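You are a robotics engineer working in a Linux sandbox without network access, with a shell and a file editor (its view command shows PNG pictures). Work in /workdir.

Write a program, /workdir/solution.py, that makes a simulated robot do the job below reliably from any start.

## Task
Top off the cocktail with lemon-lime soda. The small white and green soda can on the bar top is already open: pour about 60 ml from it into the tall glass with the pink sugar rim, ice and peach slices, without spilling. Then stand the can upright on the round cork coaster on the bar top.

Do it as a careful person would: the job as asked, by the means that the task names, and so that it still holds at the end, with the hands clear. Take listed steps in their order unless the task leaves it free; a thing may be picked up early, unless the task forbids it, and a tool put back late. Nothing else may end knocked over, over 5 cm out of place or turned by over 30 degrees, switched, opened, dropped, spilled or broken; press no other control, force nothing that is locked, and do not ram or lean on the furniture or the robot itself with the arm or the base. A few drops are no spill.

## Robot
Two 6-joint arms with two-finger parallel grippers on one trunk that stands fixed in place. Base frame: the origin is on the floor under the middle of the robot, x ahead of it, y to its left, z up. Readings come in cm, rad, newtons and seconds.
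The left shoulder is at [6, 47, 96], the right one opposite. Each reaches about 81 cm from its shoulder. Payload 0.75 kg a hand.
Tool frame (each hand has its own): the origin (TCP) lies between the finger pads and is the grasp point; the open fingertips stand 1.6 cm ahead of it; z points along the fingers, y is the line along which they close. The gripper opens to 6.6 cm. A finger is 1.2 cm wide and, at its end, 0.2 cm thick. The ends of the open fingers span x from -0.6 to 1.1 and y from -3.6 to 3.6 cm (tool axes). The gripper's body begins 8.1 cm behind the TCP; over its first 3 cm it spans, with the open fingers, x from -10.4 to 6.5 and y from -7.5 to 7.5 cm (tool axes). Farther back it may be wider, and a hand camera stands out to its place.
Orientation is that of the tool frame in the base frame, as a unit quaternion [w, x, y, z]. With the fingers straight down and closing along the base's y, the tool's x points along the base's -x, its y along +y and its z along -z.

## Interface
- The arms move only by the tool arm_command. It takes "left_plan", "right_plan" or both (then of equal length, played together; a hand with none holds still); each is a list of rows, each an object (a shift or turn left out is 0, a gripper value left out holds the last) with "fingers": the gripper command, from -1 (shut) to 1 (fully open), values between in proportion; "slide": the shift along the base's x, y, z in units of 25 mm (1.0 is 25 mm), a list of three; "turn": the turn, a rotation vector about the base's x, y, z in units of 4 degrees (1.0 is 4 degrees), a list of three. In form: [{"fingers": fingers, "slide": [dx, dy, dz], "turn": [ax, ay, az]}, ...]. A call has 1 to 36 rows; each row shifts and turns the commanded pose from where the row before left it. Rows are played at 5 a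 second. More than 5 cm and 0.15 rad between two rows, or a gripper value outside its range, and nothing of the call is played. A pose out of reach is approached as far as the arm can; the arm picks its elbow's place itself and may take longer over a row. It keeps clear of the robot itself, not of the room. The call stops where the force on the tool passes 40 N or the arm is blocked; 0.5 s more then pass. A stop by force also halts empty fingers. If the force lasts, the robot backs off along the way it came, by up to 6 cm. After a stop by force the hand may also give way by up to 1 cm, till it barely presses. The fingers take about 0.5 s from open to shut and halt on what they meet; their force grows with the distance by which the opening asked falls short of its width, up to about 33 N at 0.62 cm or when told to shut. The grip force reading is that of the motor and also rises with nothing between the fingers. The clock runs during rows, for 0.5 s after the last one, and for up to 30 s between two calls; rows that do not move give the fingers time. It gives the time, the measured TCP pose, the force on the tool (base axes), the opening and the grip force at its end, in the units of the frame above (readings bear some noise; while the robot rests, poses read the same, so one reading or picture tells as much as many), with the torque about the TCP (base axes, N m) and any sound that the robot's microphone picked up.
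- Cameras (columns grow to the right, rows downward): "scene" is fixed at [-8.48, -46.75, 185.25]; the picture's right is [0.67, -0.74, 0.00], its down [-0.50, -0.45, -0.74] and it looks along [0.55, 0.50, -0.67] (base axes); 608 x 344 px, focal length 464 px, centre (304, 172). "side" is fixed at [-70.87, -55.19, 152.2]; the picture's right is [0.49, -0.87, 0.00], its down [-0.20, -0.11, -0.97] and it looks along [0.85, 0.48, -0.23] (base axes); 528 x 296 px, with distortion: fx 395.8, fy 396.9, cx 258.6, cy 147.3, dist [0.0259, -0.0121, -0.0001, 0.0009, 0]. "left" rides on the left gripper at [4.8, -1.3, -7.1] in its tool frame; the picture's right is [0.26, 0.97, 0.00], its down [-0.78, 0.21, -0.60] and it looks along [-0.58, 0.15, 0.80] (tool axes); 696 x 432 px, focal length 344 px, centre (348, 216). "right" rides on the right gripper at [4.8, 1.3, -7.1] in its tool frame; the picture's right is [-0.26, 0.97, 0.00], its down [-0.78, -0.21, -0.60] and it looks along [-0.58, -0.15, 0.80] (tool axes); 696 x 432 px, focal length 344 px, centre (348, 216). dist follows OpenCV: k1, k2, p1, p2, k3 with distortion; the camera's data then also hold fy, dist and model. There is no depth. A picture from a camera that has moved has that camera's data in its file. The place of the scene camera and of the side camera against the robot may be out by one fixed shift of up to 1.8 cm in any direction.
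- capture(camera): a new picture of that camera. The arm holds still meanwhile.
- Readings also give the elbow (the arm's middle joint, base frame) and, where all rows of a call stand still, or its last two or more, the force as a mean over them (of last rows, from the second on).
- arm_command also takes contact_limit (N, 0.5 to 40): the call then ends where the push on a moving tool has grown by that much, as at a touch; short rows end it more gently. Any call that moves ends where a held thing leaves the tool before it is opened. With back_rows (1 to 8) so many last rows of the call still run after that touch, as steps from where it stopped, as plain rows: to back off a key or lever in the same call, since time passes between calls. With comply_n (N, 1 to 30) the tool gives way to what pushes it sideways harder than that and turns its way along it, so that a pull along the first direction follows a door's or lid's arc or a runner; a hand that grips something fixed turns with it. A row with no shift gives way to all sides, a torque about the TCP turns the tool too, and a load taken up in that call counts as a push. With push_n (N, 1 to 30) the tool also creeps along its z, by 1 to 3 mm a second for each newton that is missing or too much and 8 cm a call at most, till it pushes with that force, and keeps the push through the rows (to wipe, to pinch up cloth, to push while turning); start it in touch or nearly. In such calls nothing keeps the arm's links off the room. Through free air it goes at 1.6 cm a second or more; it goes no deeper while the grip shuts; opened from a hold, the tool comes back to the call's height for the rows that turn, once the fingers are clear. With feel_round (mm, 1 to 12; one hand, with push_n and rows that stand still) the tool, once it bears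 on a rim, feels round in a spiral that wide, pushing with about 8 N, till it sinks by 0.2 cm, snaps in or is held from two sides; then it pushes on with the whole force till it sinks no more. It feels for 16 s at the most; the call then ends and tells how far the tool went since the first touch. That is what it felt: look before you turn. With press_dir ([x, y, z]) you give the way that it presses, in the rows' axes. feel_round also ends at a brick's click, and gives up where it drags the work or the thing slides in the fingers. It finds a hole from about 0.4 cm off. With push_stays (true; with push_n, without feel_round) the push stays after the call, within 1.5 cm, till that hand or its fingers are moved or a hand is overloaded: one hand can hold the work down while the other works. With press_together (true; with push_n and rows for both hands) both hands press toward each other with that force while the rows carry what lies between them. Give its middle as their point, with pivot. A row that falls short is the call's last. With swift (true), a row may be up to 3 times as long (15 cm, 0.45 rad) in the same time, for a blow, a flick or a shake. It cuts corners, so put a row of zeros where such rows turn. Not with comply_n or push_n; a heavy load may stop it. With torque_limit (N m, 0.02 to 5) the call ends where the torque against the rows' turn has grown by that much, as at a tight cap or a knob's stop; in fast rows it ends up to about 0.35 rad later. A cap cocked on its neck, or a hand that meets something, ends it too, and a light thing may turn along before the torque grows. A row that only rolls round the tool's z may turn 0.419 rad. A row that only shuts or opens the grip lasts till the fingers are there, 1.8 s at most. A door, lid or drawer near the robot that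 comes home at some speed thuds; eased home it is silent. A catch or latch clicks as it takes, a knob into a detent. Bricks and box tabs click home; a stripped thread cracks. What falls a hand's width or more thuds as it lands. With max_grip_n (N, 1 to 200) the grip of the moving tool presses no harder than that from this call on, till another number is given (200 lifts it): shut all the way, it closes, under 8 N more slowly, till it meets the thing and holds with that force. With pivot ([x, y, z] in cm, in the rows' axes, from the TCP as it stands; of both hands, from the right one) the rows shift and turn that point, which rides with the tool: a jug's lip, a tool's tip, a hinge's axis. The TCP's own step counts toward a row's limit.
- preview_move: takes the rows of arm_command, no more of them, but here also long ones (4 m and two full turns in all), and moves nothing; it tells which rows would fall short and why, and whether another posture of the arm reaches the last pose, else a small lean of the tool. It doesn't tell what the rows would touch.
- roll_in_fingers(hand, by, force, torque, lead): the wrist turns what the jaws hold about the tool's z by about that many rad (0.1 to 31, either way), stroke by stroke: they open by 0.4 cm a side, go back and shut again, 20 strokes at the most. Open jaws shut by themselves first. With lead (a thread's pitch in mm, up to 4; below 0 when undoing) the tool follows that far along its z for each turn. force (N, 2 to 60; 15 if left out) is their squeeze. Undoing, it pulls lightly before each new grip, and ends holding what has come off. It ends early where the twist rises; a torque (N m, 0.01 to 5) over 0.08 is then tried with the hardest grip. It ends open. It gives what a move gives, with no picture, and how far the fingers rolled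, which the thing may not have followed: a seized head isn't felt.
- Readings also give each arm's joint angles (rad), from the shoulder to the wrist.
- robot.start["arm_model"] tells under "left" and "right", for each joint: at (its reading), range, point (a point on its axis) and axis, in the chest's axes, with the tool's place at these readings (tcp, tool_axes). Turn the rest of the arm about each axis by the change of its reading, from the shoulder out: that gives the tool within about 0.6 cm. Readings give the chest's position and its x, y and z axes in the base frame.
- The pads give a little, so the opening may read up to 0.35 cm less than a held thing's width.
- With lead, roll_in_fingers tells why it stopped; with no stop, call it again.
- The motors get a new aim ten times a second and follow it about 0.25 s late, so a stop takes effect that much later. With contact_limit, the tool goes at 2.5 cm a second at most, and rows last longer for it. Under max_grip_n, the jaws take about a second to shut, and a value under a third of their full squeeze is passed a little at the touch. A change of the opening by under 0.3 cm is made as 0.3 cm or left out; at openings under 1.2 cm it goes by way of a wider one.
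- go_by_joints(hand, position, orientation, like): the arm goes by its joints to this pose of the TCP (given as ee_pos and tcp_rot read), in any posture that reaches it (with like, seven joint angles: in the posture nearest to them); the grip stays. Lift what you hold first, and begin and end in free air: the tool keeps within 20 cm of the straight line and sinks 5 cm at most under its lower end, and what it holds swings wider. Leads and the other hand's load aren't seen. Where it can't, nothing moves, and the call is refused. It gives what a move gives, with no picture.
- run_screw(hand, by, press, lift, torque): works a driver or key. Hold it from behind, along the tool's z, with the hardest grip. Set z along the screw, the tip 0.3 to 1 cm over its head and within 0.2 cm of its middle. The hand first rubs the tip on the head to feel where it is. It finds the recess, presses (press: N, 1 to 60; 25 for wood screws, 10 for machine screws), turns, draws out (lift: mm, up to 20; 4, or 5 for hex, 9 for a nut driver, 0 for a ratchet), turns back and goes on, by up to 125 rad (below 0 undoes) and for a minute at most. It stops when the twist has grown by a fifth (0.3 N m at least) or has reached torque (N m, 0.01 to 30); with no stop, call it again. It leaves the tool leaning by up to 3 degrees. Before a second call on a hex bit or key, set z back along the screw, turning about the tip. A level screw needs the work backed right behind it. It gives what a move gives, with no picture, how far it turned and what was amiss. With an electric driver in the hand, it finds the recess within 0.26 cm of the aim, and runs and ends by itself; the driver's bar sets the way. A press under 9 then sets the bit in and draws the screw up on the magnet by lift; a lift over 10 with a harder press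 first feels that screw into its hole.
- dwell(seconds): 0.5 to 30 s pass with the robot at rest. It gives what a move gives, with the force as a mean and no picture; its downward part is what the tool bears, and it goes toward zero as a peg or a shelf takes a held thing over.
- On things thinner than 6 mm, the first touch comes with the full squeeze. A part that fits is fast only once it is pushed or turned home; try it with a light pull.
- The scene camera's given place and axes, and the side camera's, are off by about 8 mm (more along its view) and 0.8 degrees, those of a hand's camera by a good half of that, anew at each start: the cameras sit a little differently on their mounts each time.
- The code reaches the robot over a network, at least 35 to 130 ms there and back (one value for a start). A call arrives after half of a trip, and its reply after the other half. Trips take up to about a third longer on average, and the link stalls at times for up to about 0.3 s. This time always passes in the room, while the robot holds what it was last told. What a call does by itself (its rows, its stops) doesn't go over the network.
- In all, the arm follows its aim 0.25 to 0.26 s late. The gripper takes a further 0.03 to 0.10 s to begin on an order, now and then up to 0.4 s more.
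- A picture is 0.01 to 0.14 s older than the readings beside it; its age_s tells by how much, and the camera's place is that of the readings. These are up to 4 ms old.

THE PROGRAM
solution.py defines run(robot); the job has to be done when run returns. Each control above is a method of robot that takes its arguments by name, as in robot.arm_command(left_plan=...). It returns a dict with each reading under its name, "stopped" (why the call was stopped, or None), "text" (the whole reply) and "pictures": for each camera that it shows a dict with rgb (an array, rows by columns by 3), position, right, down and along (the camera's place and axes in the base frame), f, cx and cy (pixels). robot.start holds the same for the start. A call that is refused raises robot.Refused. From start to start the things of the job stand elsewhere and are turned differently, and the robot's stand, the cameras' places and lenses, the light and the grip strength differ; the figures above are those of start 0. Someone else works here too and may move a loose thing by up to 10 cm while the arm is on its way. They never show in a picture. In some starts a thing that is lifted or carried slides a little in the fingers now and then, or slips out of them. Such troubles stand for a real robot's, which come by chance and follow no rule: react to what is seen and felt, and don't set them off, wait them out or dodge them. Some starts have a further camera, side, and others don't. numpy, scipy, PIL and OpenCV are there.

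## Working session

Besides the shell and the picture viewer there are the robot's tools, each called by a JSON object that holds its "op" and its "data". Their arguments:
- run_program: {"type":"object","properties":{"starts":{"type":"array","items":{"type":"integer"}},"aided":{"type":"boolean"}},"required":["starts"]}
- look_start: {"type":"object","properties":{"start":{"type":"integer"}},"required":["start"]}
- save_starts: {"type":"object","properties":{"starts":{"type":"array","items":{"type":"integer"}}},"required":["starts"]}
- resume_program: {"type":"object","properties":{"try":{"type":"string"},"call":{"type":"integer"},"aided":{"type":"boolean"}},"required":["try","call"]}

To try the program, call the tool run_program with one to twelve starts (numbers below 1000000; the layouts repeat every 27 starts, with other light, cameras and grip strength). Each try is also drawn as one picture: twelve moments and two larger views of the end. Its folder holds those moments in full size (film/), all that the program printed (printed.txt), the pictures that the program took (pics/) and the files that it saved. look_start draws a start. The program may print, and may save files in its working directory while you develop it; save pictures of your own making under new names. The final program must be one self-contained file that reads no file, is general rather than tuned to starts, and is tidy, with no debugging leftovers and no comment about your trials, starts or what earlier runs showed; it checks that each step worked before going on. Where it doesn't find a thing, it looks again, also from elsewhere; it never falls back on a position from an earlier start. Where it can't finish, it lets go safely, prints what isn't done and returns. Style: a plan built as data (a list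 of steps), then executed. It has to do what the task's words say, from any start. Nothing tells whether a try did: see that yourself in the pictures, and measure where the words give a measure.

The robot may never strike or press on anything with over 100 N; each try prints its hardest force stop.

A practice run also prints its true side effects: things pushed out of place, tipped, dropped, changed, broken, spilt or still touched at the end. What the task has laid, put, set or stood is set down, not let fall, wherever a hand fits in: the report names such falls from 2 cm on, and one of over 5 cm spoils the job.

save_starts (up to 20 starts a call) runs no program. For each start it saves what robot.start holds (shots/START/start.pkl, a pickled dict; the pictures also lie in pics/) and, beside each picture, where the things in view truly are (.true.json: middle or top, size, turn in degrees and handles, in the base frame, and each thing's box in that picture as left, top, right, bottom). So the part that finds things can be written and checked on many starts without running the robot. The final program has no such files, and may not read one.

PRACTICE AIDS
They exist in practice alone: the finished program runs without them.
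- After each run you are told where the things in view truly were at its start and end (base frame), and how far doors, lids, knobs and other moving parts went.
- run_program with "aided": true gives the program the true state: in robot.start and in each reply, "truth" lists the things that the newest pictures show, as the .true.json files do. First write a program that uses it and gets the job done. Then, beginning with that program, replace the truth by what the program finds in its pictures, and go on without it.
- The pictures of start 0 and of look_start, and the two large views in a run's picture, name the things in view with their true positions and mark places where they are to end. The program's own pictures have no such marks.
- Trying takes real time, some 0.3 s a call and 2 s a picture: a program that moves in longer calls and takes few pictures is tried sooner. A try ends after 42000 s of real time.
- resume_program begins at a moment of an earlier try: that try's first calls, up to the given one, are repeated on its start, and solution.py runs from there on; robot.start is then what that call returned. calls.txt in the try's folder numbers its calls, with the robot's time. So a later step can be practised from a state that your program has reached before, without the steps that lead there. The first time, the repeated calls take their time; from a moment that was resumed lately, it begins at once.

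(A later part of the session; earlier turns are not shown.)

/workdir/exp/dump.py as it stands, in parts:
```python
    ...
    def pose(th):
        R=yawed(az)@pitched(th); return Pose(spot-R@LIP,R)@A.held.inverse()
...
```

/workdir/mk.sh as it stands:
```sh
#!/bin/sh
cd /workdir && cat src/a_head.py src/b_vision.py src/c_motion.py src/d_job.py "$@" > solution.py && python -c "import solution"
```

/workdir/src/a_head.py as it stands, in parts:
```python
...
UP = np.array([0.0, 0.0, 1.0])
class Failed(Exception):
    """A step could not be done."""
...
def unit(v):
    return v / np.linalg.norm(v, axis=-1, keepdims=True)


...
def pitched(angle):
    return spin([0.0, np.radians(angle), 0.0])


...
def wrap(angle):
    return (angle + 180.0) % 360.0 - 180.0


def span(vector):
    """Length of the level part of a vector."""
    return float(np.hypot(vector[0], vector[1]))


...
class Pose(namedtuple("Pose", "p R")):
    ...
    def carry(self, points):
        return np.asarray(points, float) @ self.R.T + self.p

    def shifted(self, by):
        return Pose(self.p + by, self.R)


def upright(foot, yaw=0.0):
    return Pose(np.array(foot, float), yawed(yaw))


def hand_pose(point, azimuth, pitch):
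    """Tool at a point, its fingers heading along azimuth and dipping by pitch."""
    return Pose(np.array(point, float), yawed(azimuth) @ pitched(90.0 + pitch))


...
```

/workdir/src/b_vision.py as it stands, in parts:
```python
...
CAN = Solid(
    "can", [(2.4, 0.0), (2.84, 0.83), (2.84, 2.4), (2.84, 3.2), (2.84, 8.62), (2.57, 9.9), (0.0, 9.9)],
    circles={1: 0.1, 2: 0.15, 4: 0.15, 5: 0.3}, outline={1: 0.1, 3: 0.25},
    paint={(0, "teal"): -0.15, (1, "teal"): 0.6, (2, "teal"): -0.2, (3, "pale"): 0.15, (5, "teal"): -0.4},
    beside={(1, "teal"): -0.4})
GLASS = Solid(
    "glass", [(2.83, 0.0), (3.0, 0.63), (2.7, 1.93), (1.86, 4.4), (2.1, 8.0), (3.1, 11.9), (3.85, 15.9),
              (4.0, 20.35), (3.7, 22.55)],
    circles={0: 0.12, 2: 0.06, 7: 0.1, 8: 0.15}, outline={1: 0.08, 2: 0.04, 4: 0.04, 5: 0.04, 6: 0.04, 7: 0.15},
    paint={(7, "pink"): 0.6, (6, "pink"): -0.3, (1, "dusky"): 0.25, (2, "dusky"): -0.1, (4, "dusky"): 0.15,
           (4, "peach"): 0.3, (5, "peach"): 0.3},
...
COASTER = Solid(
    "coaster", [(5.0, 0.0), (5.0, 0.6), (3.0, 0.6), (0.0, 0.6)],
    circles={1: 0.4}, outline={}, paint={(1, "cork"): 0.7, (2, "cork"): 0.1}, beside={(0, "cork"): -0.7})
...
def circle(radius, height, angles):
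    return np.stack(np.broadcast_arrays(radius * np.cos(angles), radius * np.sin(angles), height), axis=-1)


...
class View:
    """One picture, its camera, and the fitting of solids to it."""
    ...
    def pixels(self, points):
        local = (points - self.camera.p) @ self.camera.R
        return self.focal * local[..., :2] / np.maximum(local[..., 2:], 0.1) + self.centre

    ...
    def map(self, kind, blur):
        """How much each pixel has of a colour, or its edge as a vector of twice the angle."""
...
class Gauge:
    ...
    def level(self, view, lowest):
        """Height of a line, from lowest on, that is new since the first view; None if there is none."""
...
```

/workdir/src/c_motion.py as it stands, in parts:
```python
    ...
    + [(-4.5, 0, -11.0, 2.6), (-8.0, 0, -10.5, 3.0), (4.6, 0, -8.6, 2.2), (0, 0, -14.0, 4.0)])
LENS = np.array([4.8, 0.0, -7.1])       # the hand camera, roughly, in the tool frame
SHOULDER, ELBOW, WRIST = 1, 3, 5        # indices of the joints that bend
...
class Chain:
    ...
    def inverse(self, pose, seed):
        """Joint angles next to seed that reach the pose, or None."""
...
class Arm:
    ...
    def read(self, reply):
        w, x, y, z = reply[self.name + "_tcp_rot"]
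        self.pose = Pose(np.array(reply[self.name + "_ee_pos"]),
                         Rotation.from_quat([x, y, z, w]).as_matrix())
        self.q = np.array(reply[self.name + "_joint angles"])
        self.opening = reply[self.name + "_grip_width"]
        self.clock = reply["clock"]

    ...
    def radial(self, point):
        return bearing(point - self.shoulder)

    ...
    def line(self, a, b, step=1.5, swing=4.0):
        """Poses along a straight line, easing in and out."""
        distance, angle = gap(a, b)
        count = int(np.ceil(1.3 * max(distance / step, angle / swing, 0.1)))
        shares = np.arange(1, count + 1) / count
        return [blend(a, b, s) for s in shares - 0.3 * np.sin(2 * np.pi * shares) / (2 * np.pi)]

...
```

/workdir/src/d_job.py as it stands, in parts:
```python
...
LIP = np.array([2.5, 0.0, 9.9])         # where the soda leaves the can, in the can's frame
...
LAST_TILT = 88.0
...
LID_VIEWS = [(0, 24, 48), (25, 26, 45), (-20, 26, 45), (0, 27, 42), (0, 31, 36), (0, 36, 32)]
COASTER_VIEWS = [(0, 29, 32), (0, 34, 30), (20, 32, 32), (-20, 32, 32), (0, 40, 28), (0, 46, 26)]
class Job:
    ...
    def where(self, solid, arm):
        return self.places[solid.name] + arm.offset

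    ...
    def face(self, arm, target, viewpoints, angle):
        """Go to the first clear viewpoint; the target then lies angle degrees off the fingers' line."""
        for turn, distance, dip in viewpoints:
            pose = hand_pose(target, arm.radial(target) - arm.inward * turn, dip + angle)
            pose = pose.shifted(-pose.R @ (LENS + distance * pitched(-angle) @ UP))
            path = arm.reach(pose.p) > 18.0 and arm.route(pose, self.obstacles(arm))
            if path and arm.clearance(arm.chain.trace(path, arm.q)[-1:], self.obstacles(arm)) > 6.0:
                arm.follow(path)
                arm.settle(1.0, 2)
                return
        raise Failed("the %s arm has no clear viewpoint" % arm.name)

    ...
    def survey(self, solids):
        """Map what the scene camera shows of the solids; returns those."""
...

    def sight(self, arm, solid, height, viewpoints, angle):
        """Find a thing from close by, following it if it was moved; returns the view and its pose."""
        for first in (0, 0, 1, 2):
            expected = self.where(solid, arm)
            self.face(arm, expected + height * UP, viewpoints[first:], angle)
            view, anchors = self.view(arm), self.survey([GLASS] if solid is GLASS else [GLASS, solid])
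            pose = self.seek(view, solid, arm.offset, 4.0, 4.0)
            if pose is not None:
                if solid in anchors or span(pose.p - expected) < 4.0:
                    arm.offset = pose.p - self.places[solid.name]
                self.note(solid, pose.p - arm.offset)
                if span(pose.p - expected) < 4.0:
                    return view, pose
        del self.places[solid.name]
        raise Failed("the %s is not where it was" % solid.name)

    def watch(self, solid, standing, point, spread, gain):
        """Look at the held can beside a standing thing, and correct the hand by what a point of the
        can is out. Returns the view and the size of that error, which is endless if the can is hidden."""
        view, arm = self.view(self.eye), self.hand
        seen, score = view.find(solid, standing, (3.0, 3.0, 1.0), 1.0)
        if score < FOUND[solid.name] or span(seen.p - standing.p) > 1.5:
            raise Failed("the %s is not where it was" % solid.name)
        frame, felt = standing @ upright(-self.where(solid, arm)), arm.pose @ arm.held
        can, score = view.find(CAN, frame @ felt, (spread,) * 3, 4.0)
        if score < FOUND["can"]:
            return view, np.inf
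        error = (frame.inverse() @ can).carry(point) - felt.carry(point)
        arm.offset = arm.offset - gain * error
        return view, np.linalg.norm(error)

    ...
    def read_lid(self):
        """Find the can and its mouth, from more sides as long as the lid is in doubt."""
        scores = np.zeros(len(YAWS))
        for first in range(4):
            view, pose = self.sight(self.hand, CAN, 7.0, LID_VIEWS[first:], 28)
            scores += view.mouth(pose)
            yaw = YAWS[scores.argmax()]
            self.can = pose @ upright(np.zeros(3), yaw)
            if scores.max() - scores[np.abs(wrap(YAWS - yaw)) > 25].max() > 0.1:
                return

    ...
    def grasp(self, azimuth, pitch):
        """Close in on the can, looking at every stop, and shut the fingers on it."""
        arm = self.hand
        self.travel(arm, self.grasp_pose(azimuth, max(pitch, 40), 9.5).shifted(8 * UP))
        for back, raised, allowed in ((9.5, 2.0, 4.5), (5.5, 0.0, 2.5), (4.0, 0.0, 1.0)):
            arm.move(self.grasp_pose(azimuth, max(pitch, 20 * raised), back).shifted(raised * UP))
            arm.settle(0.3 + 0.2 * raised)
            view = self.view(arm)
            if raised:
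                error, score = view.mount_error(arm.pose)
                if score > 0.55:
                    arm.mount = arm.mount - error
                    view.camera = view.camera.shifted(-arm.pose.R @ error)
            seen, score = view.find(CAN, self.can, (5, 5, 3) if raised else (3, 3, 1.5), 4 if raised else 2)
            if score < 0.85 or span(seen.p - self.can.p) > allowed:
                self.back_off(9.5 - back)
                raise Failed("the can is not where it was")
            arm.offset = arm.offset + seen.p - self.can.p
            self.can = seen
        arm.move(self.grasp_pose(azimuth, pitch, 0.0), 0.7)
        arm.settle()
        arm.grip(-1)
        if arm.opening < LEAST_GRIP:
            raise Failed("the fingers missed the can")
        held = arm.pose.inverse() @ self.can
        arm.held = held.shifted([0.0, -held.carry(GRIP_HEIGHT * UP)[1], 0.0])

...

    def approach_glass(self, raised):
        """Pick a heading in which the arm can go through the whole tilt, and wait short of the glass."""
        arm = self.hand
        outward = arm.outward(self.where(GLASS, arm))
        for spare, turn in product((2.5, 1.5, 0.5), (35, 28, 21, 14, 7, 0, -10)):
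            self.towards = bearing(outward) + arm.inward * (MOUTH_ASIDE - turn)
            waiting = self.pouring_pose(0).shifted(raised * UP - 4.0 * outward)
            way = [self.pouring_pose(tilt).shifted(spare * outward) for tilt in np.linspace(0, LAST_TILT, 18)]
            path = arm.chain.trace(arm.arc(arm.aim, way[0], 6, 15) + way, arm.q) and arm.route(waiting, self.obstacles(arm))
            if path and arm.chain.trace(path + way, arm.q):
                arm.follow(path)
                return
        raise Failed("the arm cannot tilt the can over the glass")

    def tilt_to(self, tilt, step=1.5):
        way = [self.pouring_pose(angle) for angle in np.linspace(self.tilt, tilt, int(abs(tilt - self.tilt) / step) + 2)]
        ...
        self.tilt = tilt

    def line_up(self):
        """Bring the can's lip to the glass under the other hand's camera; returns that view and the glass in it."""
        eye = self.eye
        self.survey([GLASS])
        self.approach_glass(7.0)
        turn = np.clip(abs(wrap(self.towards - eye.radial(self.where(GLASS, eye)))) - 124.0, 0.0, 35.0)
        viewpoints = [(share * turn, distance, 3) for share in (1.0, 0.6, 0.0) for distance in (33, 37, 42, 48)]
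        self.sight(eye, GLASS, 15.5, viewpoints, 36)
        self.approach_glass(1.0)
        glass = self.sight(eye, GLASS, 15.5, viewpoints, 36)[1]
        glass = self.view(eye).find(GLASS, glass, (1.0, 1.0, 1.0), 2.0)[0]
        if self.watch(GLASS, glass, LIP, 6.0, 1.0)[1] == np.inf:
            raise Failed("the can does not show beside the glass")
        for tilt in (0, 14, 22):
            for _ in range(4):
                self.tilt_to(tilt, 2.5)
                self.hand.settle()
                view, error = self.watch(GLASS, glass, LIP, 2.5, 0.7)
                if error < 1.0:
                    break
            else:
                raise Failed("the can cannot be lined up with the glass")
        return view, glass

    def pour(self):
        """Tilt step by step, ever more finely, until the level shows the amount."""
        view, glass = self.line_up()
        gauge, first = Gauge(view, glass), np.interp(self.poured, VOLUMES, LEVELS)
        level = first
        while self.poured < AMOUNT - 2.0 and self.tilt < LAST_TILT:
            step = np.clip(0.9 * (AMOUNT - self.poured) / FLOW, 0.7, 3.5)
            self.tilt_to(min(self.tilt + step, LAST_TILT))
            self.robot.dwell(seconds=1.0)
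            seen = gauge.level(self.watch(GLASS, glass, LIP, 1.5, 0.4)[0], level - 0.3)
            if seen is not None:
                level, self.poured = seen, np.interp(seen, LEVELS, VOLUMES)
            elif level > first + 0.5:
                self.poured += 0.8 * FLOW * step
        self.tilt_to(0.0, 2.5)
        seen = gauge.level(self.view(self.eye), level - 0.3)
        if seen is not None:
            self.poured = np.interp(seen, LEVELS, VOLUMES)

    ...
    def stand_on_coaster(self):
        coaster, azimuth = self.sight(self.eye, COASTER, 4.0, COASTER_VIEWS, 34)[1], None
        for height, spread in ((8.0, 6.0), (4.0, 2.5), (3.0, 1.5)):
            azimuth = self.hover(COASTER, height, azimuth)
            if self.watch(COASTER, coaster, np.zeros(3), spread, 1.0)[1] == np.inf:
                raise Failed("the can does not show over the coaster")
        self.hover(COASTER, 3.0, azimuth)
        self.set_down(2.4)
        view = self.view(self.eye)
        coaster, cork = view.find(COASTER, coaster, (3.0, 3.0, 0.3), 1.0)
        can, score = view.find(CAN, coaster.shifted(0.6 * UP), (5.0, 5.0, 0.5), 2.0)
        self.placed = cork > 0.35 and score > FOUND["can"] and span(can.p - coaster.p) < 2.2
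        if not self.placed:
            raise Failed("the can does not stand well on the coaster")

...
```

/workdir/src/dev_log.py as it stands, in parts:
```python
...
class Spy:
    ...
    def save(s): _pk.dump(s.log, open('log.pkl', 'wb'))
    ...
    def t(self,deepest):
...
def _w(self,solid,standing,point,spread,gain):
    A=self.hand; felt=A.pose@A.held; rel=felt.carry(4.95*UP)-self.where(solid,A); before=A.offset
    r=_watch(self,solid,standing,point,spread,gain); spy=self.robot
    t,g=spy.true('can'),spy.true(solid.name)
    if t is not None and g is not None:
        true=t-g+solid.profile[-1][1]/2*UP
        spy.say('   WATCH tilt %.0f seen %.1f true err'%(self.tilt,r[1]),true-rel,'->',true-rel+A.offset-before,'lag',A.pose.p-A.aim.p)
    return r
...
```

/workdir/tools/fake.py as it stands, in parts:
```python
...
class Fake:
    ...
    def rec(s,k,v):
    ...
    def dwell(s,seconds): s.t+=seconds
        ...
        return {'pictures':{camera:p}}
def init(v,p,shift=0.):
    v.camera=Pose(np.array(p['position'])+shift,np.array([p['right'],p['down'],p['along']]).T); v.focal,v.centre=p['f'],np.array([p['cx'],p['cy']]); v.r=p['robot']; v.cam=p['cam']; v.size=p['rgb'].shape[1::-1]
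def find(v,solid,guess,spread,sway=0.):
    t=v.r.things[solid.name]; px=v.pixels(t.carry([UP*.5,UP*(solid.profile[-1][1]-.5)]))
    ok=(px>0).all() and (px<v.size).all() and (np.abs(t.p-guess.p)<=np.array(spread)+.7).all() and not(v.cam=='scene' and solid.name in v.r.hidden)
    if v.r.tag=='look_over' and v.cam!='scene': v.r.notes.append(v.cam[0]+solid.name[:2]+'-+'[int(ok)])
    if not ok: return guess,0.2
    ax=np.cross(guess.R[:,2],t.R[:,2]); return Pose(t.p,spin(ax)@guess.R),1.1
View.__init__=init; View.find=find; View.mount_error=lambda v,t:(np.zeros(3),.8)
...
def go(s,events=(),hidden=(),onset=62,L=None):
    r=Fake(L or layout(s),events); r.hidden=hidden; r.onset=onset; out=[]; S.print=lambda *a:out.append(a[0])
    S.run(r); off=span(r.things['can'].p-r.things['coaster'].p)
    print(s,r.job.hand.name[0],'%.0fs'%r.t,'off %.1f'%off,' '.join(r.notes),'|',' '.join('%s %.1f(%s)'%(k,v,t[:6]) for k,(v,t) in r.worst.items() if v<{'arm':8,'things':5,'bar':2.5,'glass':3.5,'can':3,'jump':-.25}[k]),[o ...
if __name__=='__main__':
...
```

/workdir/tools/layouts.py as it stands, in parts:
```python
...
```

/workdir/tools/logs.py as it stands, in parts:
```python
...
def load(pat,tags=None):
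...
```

```bash
cd /workdir && python - <<'EOF'
p='src/d_job.py'; s=open(p).read()
s=s.replace('''                if solid in anchors or span(pose.p - expected) < 4.0:
''','''                if solid in anchors:
''')
s=s.replace('''            arm.offset = arm.offset + seen.p - self.can.p
            self.can = seen
''','''            self.can = seen
''')
s=s.replace('''        """Look at the held can beside a standing thing, and correct the hand by what a point of the
        can is out. Returns the view and the size of that error, which is endless if the can is hidden."""
''','''        """Look at the held can beside a standing thing, and allow for what a point of the can is out:
        along the can as a slide in the fingers, else as the arm's offset. Returns the view and that error."""
''')
s=s.replace('''            return view, np.inf
        error = (frame.inverse() @ can).carry(point) - felt.carry(point)
        arm.offset = arm.offset - gain * error
''','''            raise Failed("the can does not show by the %s" % solid.name)
        error = (frame.inverse() @ can).carry(point) - felt.carry(point)
        slide = error @ felt.R[:, 2]
        arm.held = arm.held @ upright(gain * slide * UP)
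        arm.offset = arm.offset - gain * (error - slide * felt.R[:, 2])
''')
s=s.replace('''    def approach_glass(self, raised):''','''    def approach_glass(self):''').replace("shifted(raised * UP - 4.0 * outward)","shifted(6.0 * UP - 3.0 * outward)")
a=s.index("    def line_up(self):"); b=s.index("    def pour(self):")
s=s[:a]+'''    def tilt_watched(self, tilt, glass, gain):
        """Go to a tilt, and correct until the lip is seen in its place; returns that view."""
        for _ in range(4):
            self.tilt_to(tilt)
            self.robot.dwell(seconds=1.0)
            view, error = self.watch(GLASS, glass, LIP, 3.0, gain)
            if error < 1.2:
                return view
        raise Failed("the can cannot be lined up with the glass")

    def line_up(self):
        """Bring the can's lip to the glass under the other hand's camera; returns that view and the glass in it."""
        eye = self.eye
        self.survey([GLASS])
        self.approach_glass()
        turn = np.clip(abs(wrap(self.towards - eye.radial(self.where(GLASS, eye)))) - 124.0, 0.0, 35.0)
        far, near = ([(share * turn, distance, 3) for share in (1.0, 0.6, 0.0) for distance in distances]
                     for distances in ((44, 48, 52), (33, 37, 42, 48)))
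        glass = self.sight(eye, GLASS, 18.0, far, 36)[1]
        self.approach_glass()
        self.watch(GLASS, glass, LIP, 6.0, 1.0)
        self.tilt_to(0.0)
        view, glass = self.sight(eye, GLASS, 15.5, near, 36)
        glass = view.find(GLASS, glass, (1.0, 1.0, 1.0), 2.0)[0]
        self.tilt_watched(14.0, glass, 0.8)
        return self.tilt_watched(22.0, glass, 0.6), glass

'''+s[b:]
s=s.replace('''            self.tilt_to(min(self.tilt + step, LAST_TILT))
            self.robot.dwell(seconds=1.0)
            seen = gauge.level(self.watch(GLASS, glass, LIP, 1.5, 0.4)[0], level - 0.3)
''','''            seen = gauge.level(self.tilt_watched(min(self.tilt + step, LAST_TILT), glass, 0.5), level - 0.3)
''')
s=s.replace('''            if self.watch(COASTER, coaster, np.zeros(3), spread, 1.0)[1] == np.inf:
                raise Failed("the can does not show over the coaster")
''','''            self.watch(COASTER, coaster, np.zeros(3), spread, 1.0)
''')
s=s.replace("for height, spread in ((8.0, 6.0), (4.0, 2.5), (3.0, 1.5)):","for height, spread in ((8.0, 6.0), (4.0, 3.5), (3.0, 2.5)):")
open(p,'w').write(s)
p='src/dev_log.py'; s=open(p).read()
s=s.replace("rel=felt.carry(4.95*UP)-self.where(solid,A); before=A.offset","rel=felt.carry(4.95*UP)-self.where(solid,A)")
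s=s.replace("true-rel+A.offset-before,'lag',A.pose.p-A.aim.p)","true-((A.pose@A.held).carry(4.95*UP)-self.where(solid,A)),'grip %.1f/%.1f'%(A.held.inverse().p[2],np.linalg.norm(A.pose.p-t)),'lag',A.pose.p-A.aim.p)")
open(p,'w').write(s)
EOF
./mk.sh && cd tools && python - <<'EOF'
from vis import *
for run,n,name in(('021_start7',64,'left'),('021_start8',36,'right')):
    e=[e for e in load(run) if e['n']==n][0]; m=(e['pic']['rgb'].max(2)<72).astype('u1'); m=cv2.morphologyEx(m,cv2.MORPH_OPEN,np.ones((9,9)))
    k,l,st,_=cv2.connectedComponentsWithStats(m); out=np.zeros_like(m)
    for i in range(1,k):
        if st[i,4]>8000: cv2.fillPoly(out,[max(cv2.findContours((l==i).astype('u1'),0,2)[0],key=len)],1)
    np.save(f'/workdir/tools/mask_{name}.npy',out); print(out.mean())
EOF
cd .. && python - <<'EOF'
p='tools/fake.py'; s=open(p).read()
s=s.replace("    if not ok: return guess,0.2\n","""    if v.cam!='scene' and v.r.tag in('line_up','pour','stand_on_coaster'):
        a=np.linspace(0,6.28,24)[:,None]; P=np.array(solid.profile); z=np.linspace(0,P[-1,1],12); u=v.pixels(t.carry(circle(np.interp(z,P[:,1],P[:,0]),z,a).reshape(-1,3))).round().astype(int)
        ins=(u>=0).all(1)&(u<v.size).all(1); v.r.rec('vis'+solid.name[:2],10*(1-MASK[v.cam][u[ins,1],u[ins,0]]).sum()/len(u))
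    if not ok: return guess,0.2
""").replace("def init(v","MASK={n:np.load(f'/workdir/tools/mask_{n}.npy') for n in('left','right')}\ndef init(v").replace("'jump':-.25}[k]","'jump':-.25}.get(k,9.8)")
open(p,'w').write(s)
EOF
(python tools/fake.py 0 > /tmp/f0.txt & python tools/fake.py 1 > /tmp/f1.txt; wait); sort -n /tmp/f0.txt /tmp/f1.txt | sed 's/lgl+ lco. lca. rgl+ rco. rca.//'
```

```text
0.27068034269902086
0.27605829608343974
0 r 143s off 0.0  T T rel122 d33 | arm 7.3(pour) visca 4.0(line_u) 
1 r 116s off 0.0  T rel122 d33 | arm 6.1(stand_) visca 3.0(line_u) 
2 r 139s off 0.0  T T rel122 d33 | arm 7.3(pour) visca 3.0(line_u) 
3 l 119s off 0.0  T rel122 d33 | arm 7.3(pour) visca 0.2(line_u) 
4 r 143s off 0.0  T T rel122 d33 | arm 6.7(stand_) visca 3.0(line_u) 
5 r 118s off 0.0  T rel122 d33 | jump -0.3(approa) arm 5.7(stand_) visca 2.9(line_u) 
6 r 112s off 0.0  T rel122 d33 | arm 7.3(pour) visca 3.9(line_u) 
7 r 125s off 0.8  T rel122 d33 | arm 5.0(stand_) things 3.0(look_o) visca 4.0(line_u) 
8 l 106s off 0.0  rel122 d37 | arm 4.9(let_go) visca 2.1(line_u) 
9 r 92s off 0.0  rel122 d33 | arm 7.1(stand_) visca 3.9(line_u) 
10 r 142s off 0.0  T T rel122 d33 | arm 7.3(pour) visca 2.9(line_u) 
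11 r 96s off 0.0  rel122 d33 | arm 6.5(stand_) visca 3.9(line_u) 
12 r 115s off 0.0  T rel122 d33 | arm 6.9(stand_) visca 3.1(line_u) 
13 r 120s off 0.0  T rel122 d33 | arm 5.5(stand_) visca 2.9(line_u) 
14 r 96s off 0.0  rel122 d33 | arm 7.3(pour) visca 2.9(line_u) 
15 r 98s off 0.0  rel122 d33 | arm 6.9(stand_) visca 3.1(line_u) 
16 r 120s off 0.0  T rel122 d33 | arm 6.6(stand_) visca 4.0(line_u) 
17 r 94s off 0.0  rel122 d33 | jump -0.4(approa) arm 7.3(pour) visca 3.9(line_u) 
18 r 117s off 0.0  T rel122 d33 | arm 7.3(pour) visca 3.1(line_u) 
19 r 111s off 0.0  T rel122 d33 | arm 6.1(stand_) visca 3.0(line_u) 
20 r 120s off 0.0  T rel122 d33 | arm 7.3(stand_) visca 3.1(line_u) 
21 r 142s off 0.0  T T rel122 d33 | arm 7.1(stand_) visca 3.1(line_u) 
22 r 120s off 0.0  T rel122 d33 | arm 6.3(stand_) visca 4.0(line_u) 
23 r 93s off 0.0  rel122 d33 | jump -0.3(approa) arm 5.5(stand_) visca 3.0(line_u) 
24 r 93s off 0.0  rel122 d33 | arm 7.2(stand_) visca 3.1(line_u) 
25 r 140s off 0.0  T T rel122 d33 | arm 6.0(stand_) visca 3.0(line_u) 
26 r 117s off 0.0  T rel122 d33 | arm 7.3(pour) glass 3.3(turn_c) visca 4.0(line_u) 
```

```bash
cd /workdir && cat > /tmp/tv.py <<'EOF'
import sys; sys.path.insert(0,'/workdir/tools')
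from fake import *
import fake
old=View.find; ims=[]
def f(v,solid,guess,spread,sway=0.):
    if v.cam!='scene' and v.r.tag in('line_up',) and solid is CAN:
        im=np.dstack([255-150*MASK[v.cam]]*3).astype('u1').copy()
        for so in (CAN,GLASS):
            t=v.r.things[so.name]; a=np.linspace(0,6.28,24)[:,None]; P=np.array(so.profile); z=np.linspace(0,P[-1,1],12)
            for u in v.pixels(t.carry(circle(np.interp(z,P[:,1],P[:,0]),z,a).reshape(-1,3))).round().astype(int): cv2.circle(im,tuple(map(int,u)),1,(0,0,255),-1)
        ims.append(cv2.resize(im[::-1,::-1],None,fx=.66,fy=.66,interpolation=cv2.INTER_AREA))
    return old(v,solid,guess,spread,sway)
View.find=f
for s in (1,3,8): go(s)
cv2.imwrite('/workdir/view/a.png',np.vstack([np.hstack(ims[i:i+3]) for i in (0,3,6)]))
EOF
python /tmp/tv.py
```

```text
1 r 116s off 0.0 lgl+ lco+ lca+ rgl+ rco+ rca+ T rel122 d33 | arm 6.1(stand_) visca 3.0(line_u) 
3 l 119s off 0.0 lgl+ lco+ lca+ rgl+ rco+ rca- T rel122 d33 | arm 7.3(pour) visca 0.2(line_u) 
8 l 106s off 0.0 lgl+ lco+ lca+ rgl+ rco+ rca+ rel122 d37 | arm 4.9(let_go) visca 2.1(line_u) 
```

View /workdir/view/a.png

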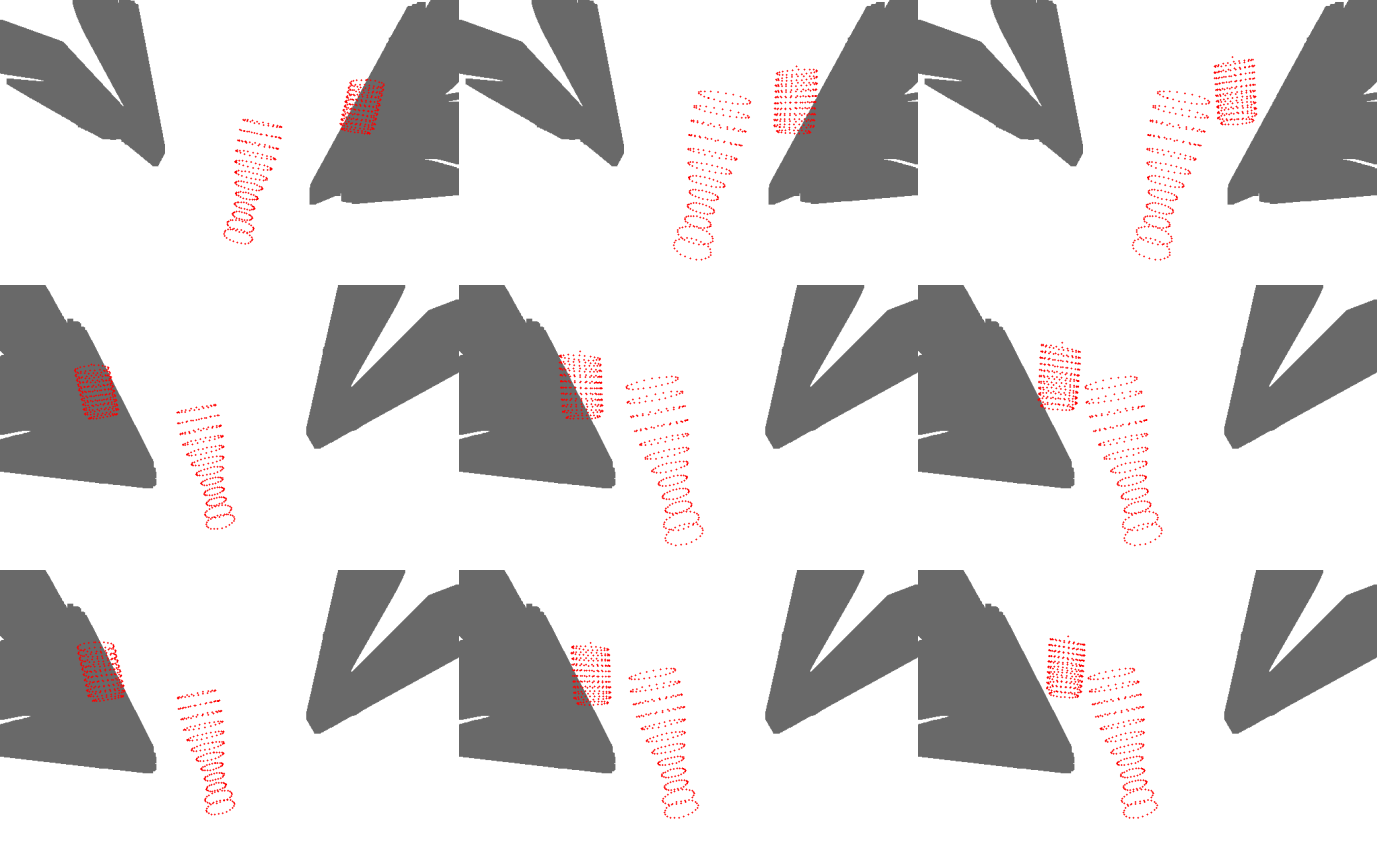

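```bash
cd /workdir && python - <<'EOF'
p='src/d_job.py'; s=open(p).read()
s=s.replace('''        """Go to the first clear viewpoint; the target then lies angle degrees off the fingers' line."""
        for turn, distance, dip in viewpoints:
            pose = hand_pose(target, arm.radial(target) - arm.inward * turn, dip + angle)
            pose = pose.shifted(-pose.R @ (LENS + distance * pitched(-angle) @ UP))
''','''        """Go to the first clear viewpoint; the target then shows between the fingers, angle degrees off their line."""
        lens = LENS * (1.0, arm.inward, 1.0)
        ray = unit(pitched(-angle) @ UP - (0.0, 0.14 * arm.inward, 0.0))
        for turn, distance, dip in viewpoints:
            pose = hand_pose(target, arm.radial(target) - arm.inward * turn, dip + angle)
            pose = pose.shifted(-pose.R @ (lens + distance * ray))
''')
s=s.replace("def sight(self, arm, solid, height, viewpoints, angle):","def sight(self, arm, solid, point, viewpoints, angle):").replace("self.face(arm, expected + height * UP,","self.face(arm, expected + point,")
s=s.replace("CAN, 7.0, LID_VIEWS","CAN, 7.0 * UP, LID_VIEWS").replace("COASTER, 4.0, COASTER_VIEWS","COASTER, 4.0 * UP, COASTER_VIEWS")
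s=s.replace("self.sight(eye, GLASS, 18.0, far, 36)","self.sight(eye, GLASS, 15.5 * UP + 0.3 * beside, far, 36)").replace("self.sight(eye, GLASS, 15.5, near, 36)","self.sight(eye, GLASS, 15.5 * UP + 0.05 * beside, near, 36)")
s=s.replace("        turn = np.clip(abs(wrap(self.towards - eye.radial(self.where(GLASS, eye)))) - 124.0, 0.0, 35.0)\n","        beside = (self.hand.pose.p - self.where(GLASS, self.hand)) * (1.0, 1.0, 0.0)\n        turn = np.clip(abs(wrap(self.towards - eye.radial(self.where(GLASS, eye)))) - 130.0, 0.0, 35.0)\n")
open(p,'w').write(s)
p='src/c_motion.py'; s=open(p).read()
s=s.replace("LENS = np.array([4.8, 0.0, -7.1])       # the hand camera, roughly, in the tool frame","LENS = np.array([4.8, 1.3, -7.1])       # the right hand's camera in the tool frame; the left one mirrors it")
open(p,'w').write(s)
EOF
./mk.sh; python /tmp/tv.py; (python tools/fake.py 0 > /tmp/f0.txt & python tools/fake.py 1 > /tmp/f1.txt; wait); sort -n /tmp/f0.txt /tmp/f1.txt | sed 's/lgl+ lco+ lca+ rgl+ rco+ rca+//'
```

```text
1 r 118s off 0.0 lgl+ lco+ lca+ rgl+ rco+ rca+ T rel121 d33 | arm 5.6(stand_) 
3 l 122s off 0.0 lgl+ lco+ lca+ rgl+ rco+ rca+ T rel121 d33 | arm 6.6(pour) 
8 l 107s off 0.0 lgl+ lco+ lca+ rgl+ rco+ rca+ rel121 d37 | arm 6.3(let_go) 
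0 r 144s off 0.0  T T rel121 d33 | arm 6.7(pour) 
1 r 118s off 0.0  T rel121 d33 | arm 5.6(stand_) 
2 r 142s off 0.0 lgl+ lco- lca+ rgl+ rco+ rca+ T T rel121 d33 | arm 6.6(pour) 
3 l 122s off 0.0  T rel121 d33 | arm 6.6(pour) 
4 r 145s off 0.0  T T rel120 d33 | arm 6.1(stand_) 
5 r 120s off 0.0  T rel121 d33 | jump -0.3(approa) arm 4.8(let_go) 
6 r 115s off 0.0  T rel121 d33 | arm 6.6(pour) 
7 r 127s off 0.8  T rel121 d33 | arm 3.3(let_go) things 3.0(look_o) 
8 l 107s off 0.0  rel121 d37 | arm 6.3(let_go) 
9 r 94s off 0.0  rel121 d33 | arm 6.4(stand_) 
10 r 144s off 0.0  T T rel121 d33 | arm 6.6(pour) 
11 r 98s off 0.0  rel121 d33 | arm 5.9(stand_) 
12 r 118s off 0.0  T rel121 d33 | arm 6.2(stand_) 
13 r 121s off 0.0  T rel121 d33 | arm 4.2(let_go) 
14 r 99s off 0.0  rel121 d33 | arm 6.7(pour) 
15 r 100s off 0.0  rel121 d33 | arm 6.2(stand_) 
16 r 122s off 0.0  T rel121 d33 | arm 6.0(stand_) 
17 r 97s off 0.0 lgl+ lco- lca+ rgl+ rco+ rca+ rel121 d33 | jump -0.4(approa) arm 6.7(pour) 
18 r 119s off 0.0  T rel121 d33 | arm 6.7(pour) 
19 r 113s off 0.0  T rel121 d33 | arm 5.7(stand_) 
20 r 122s off 0.0  T rel121 d33 | arm 6.5(stand_) 
21 r 144s off 0.0  T T rel121 d33 | arm 6.7(pour) 
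22 r 122s off 0.0  T rel121 d33 | arm 5.8(stand_) 
23 r 96s off 0.0  rel121 d33 | jump -0.3(approa) arm 4.3(let_go) 
24 r 97s off 0.0  rel121 d33 | arm 6.6(pour) 
25 r 141s off 0.0  T T rel121 d33 | arm 5.6(let_go) 
26 r 119s off 0.0  T rel121 d33 | arm 6.7(pour) glass 3.3(turn_c) 
```

View /workdir/view/a.png

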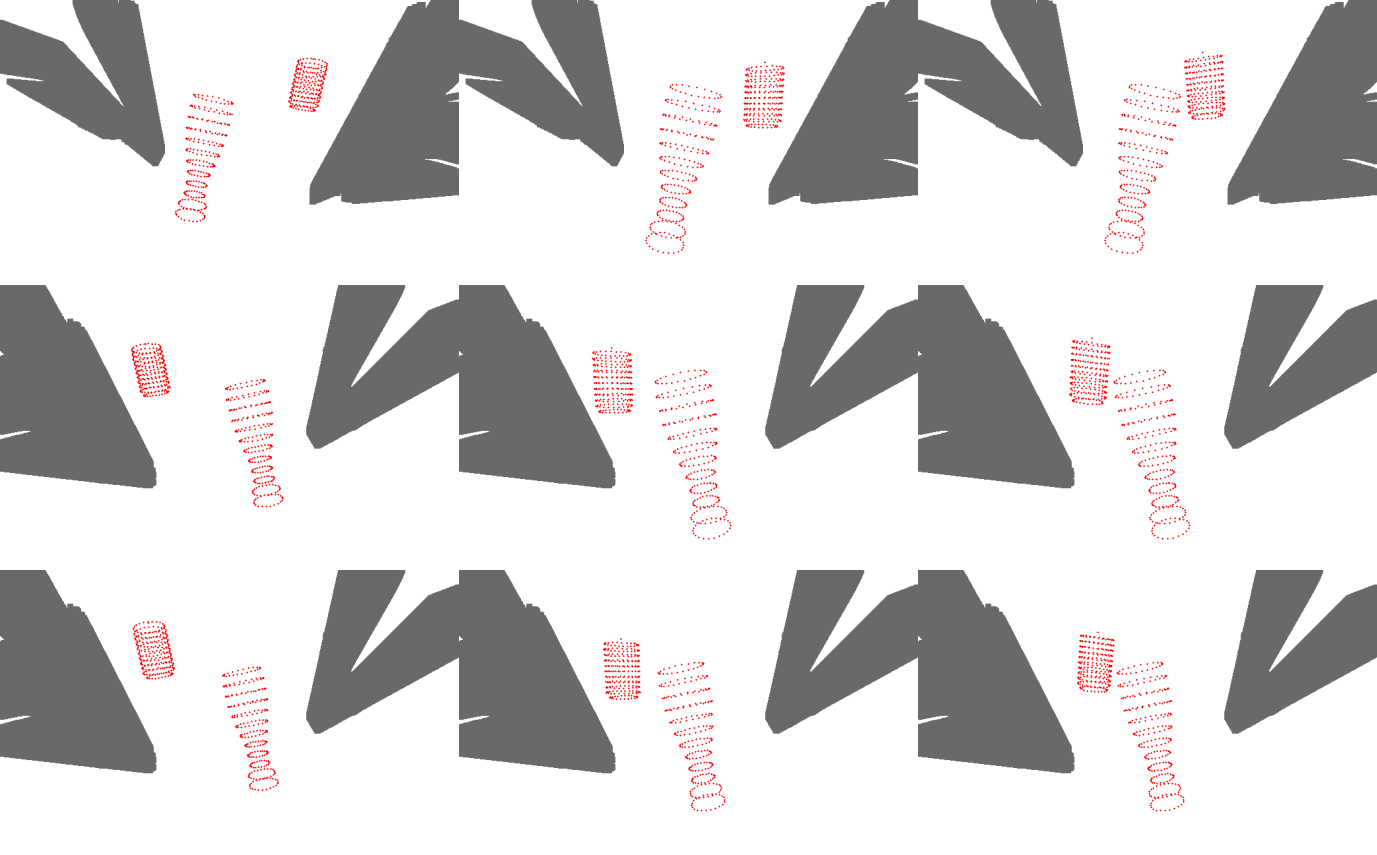

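```bash
cd /workdir && sed -i 's/^COASTER_VIEWS = .*/COASTER_VIEWS = [(-10, 31, 32), (-10, 36, 30), (-25, 33, 32), (10, 36, 30), (-10, 42, 28), (0, 48, 26)]/' src/d_job.py && ./mk.sh && (python tools/fake.py 0 > /tmp/f0.txt & python tools/fake.py 1 > /tmp/f1.txt; wait); sort -n /tmp/f0.txt /tmp/f1.txt | sed 's/lgl+ lco. lca+ rgl+ rco+ rca+//' | grep -v "arm 6.[67](pour) $"; ./mk.sh src/dev_log.py
cat > tools/brief.sh <<'EOF'
#!/bin/sh
# brief.sh run : setbacks, watches, levels
cd /workdir/runs; for r in "$@"; do echo "== $r"; grep -v "scene \|> " $r/dev.txt | cut -c1-150; done
EOF
chmod +x tools/brief.sh
```

```text
4 r 145s off 0.0  T T rel120 d33 | arm 6.3(pour) 
7 r 127s off 0.8  T rel121 d33 | arm 6.7(pour) things 3.0(look_o) 
8 l 108s off 0.0  rel121 d37 | arm 6.7(stand_) 
26 r 118s off 0.0  T rel121 d33 | arm 6.7(pour) glass 3.3(turn_c) 
```

{"op": "run_program", "data": {"starts": [7,8], "aided": true}}

```text
start 7: the program ran to its end; ended at 751 s after 498 calls; force stops 2, the hardest at 40 N; side effects: none; picture: runs/022_start7/film.png
truly, at the start (base frame, cm): lemon-lime soda can middle [43.1, -13.2, 99.4], turned -158.0 degrees; sugar-rimmed glass middle [62.4, -21.6, 105.8], turned 45.0 degrees; coaster middle [62.4, 1.1, 94.8], turned -131.0 degrees; pour spout middle [38.3, -47.9, 124.6], turned 69.0 degrees; peach vodka bottle middle [38.3, -47.9, 108.8], turned 69.0 degrees; pour spout middle [34.6, -58.7, 125.2], turned 69.0 degrees; peach schnapps bottle middle [34.6, -58.7, 109.1], turned 69.0 degrees; twist-off cap middle [50.2, -58.0, 117.1], turned 75.0 degrees; peach bellini bottle middle [50.2, -58.0, 105.8], turned 75.0 degrees; peach bowl middle [24.7, -70.0, 97.3], turned 45.0 degrees; peach slice middle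 [26.3, -71.6, 95.8], turned 45.0 degrees; nectarine middle [44.9, -68.9, 97.4], turned 65.0 degrees; ice cube middle [62.8, -20.2, 116.6], turned 52.0 degrees
truly, at the end (base frame, cm): lemon-lime soda can middle [59.8, 0.7, 100.0], turned 98.0 degrees; sugar-rimmed glass middle [62.4, -21.6, 105.8], turned 45.0 degrees; coaster middle [62.5, 1.4, 94.8], turned -131.0 degrees; peach vodka bottle middle [38.3, -47.9, 108.8], turned 69.0 degrees; pour spout middle [38.3, -47.9, 124.6], turned 69.0 degrees; peach schnapps bottle middle [34.6, -58.7, 109.1], turned 69.0 degrees; pour spout middle [34.6, -58.7, 125.2], turned 69.0 degrees; twist-off cap middle [50.2, -58.0, 117.1], turned 75.0 degrees; peach bellini bottle middle [50.2, -58.0, 105.8], turned 75.0 degrees; ice cube middle [62.8, -20.2, 116.4], turned 52.0 degrees; peach bowl middle [24.7, -70.0, 97.3], turned 45.0 degrees
truly, parts that move: ring pull turns from 0 (shut) to 85 (open) degrees: -0 at the start, -0 to -0 on the way, -0 at the end; scored flap turns from 0 (shut) to 80 (open) degrees: 80 at the start, 79.9 to 80 on the way, 79.9 at the end
Setback: the can slipped out of the fingers.
Setback: the can does not show by the glass.
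Setback: the can does not show by the glass.
Setback: the right arm was stopped: stopped in row 1 (right hand): the force on the tool passed its limit at 40 N (the readings are from after the stop); the commanded pose is now the measured one.
Setback: the right arm cannot reach where it has to go.
Setback: the right arm was stopped: stopped in row 4 (right hand): the force on the tool passed its limit at 40 N (the readings are from after the stop); the commanded pose is now the measured one.
Setback: the right arm cannot reach where it has to go.
Setback: the coaster is not where it was.
Setback: the right arm cannot reach where it has to go.
Setback: the coaster is not where it was.
Setback: the right arm cannot reach where it has to go.
Setback: the coaster is not where it was.
Setback: the right arm cannot reach where it has to go.
Setback: the coaster is not where it was.
Setback: the right arm cannot reach where it has to go.
About 61 ml of soda are in the glass.
Not done: stand the can on the coaster; clear the hands.
calls 498 clock 750.7

start 8: the program ran to its end; ended at 200 s after 118 calls; force stops 0; side effects: none; picture: runs/022_start8/film.png
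truly, at the start (base frame, cm): lemon-lime soda can middle [53.7, -0.6, 99.4], turned -144.0 degrees; sugar-rimmed glass middle [64.0, 20.0, 105.8], turned 135.0 degrees; coaster middle [50.5, 15.8, 94.8], turned 150.0 degrees; ice cube middle [36.1, 51.9, 99.5], turned 139.0 degrees; ice cube middle [40.2, 49.6, 100.1], turned 93.0 degrees; ice cube middle [34.6, 56.0, 99.3], turned 148.0 degrees; ice cube middle [38.0, 54.6, 99.4], turned -90.0 degrees; ice cube middle [40.8, 53.1, 99.3], turned 151.0 degrees; ice cube middle [40.0, 57.6, 100.6], turned -159.0 degrees; ice cube middle [44.2, 52.6, 101.2], turned 129.0 degrees; ice cube middle [43.0, 50.5, 99.2], turned 153.0 degrees; ice cube middle [37.4, 58.0, 98.9], turned -166.0 degrees; paper straw middle [24.1, 64.8, 105.3], turned -87.0 degrees; ice bucket middle [40.6, 56.2, 100.5], turned 135.0 degrees; paper straw middle [22.9, 65.1, 105.3], turned -120.0 degrees; ice cube middle [36.2, 60.7, 99.1], turned 107.0 degrees
truly, at the end (base frame, cm): lemon-lime soda can middle [50.3, 15.6, 100.0], turned -80.0 degrees; sugar-rimmed glass middle [64.0, 20.0, 105.8], turned 135.0 degrees; coaster middle [50.5, 15.8, 94.8], turned 150.0 degrees; ice bucket middle [40.6, 56.2, 100.5], turned 135.0 degrees; paper straw middle [24.1, 64.8, 105.3], turned -87.0 degrees; paper straw middle [22.9, 65.1, 105.3], turned -120.0 degrees; paper straw middle [21.7, 66.0, 105.3], turned -149.0 degrees; ice cube middle [62.6, 20.4, 116.5], turned 142.0 degrees; ice cube middle [65.6, 19.5, 113.8], turned 134.0 degrees
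truly, parts that move: ring pull turns from 0 (shut) to 85 (open) degrees: -0 at the start, -0 to -0 on the way, -0 at the end
About 62 ml of soda are in the glass.
calls 118 clock 200.3
```

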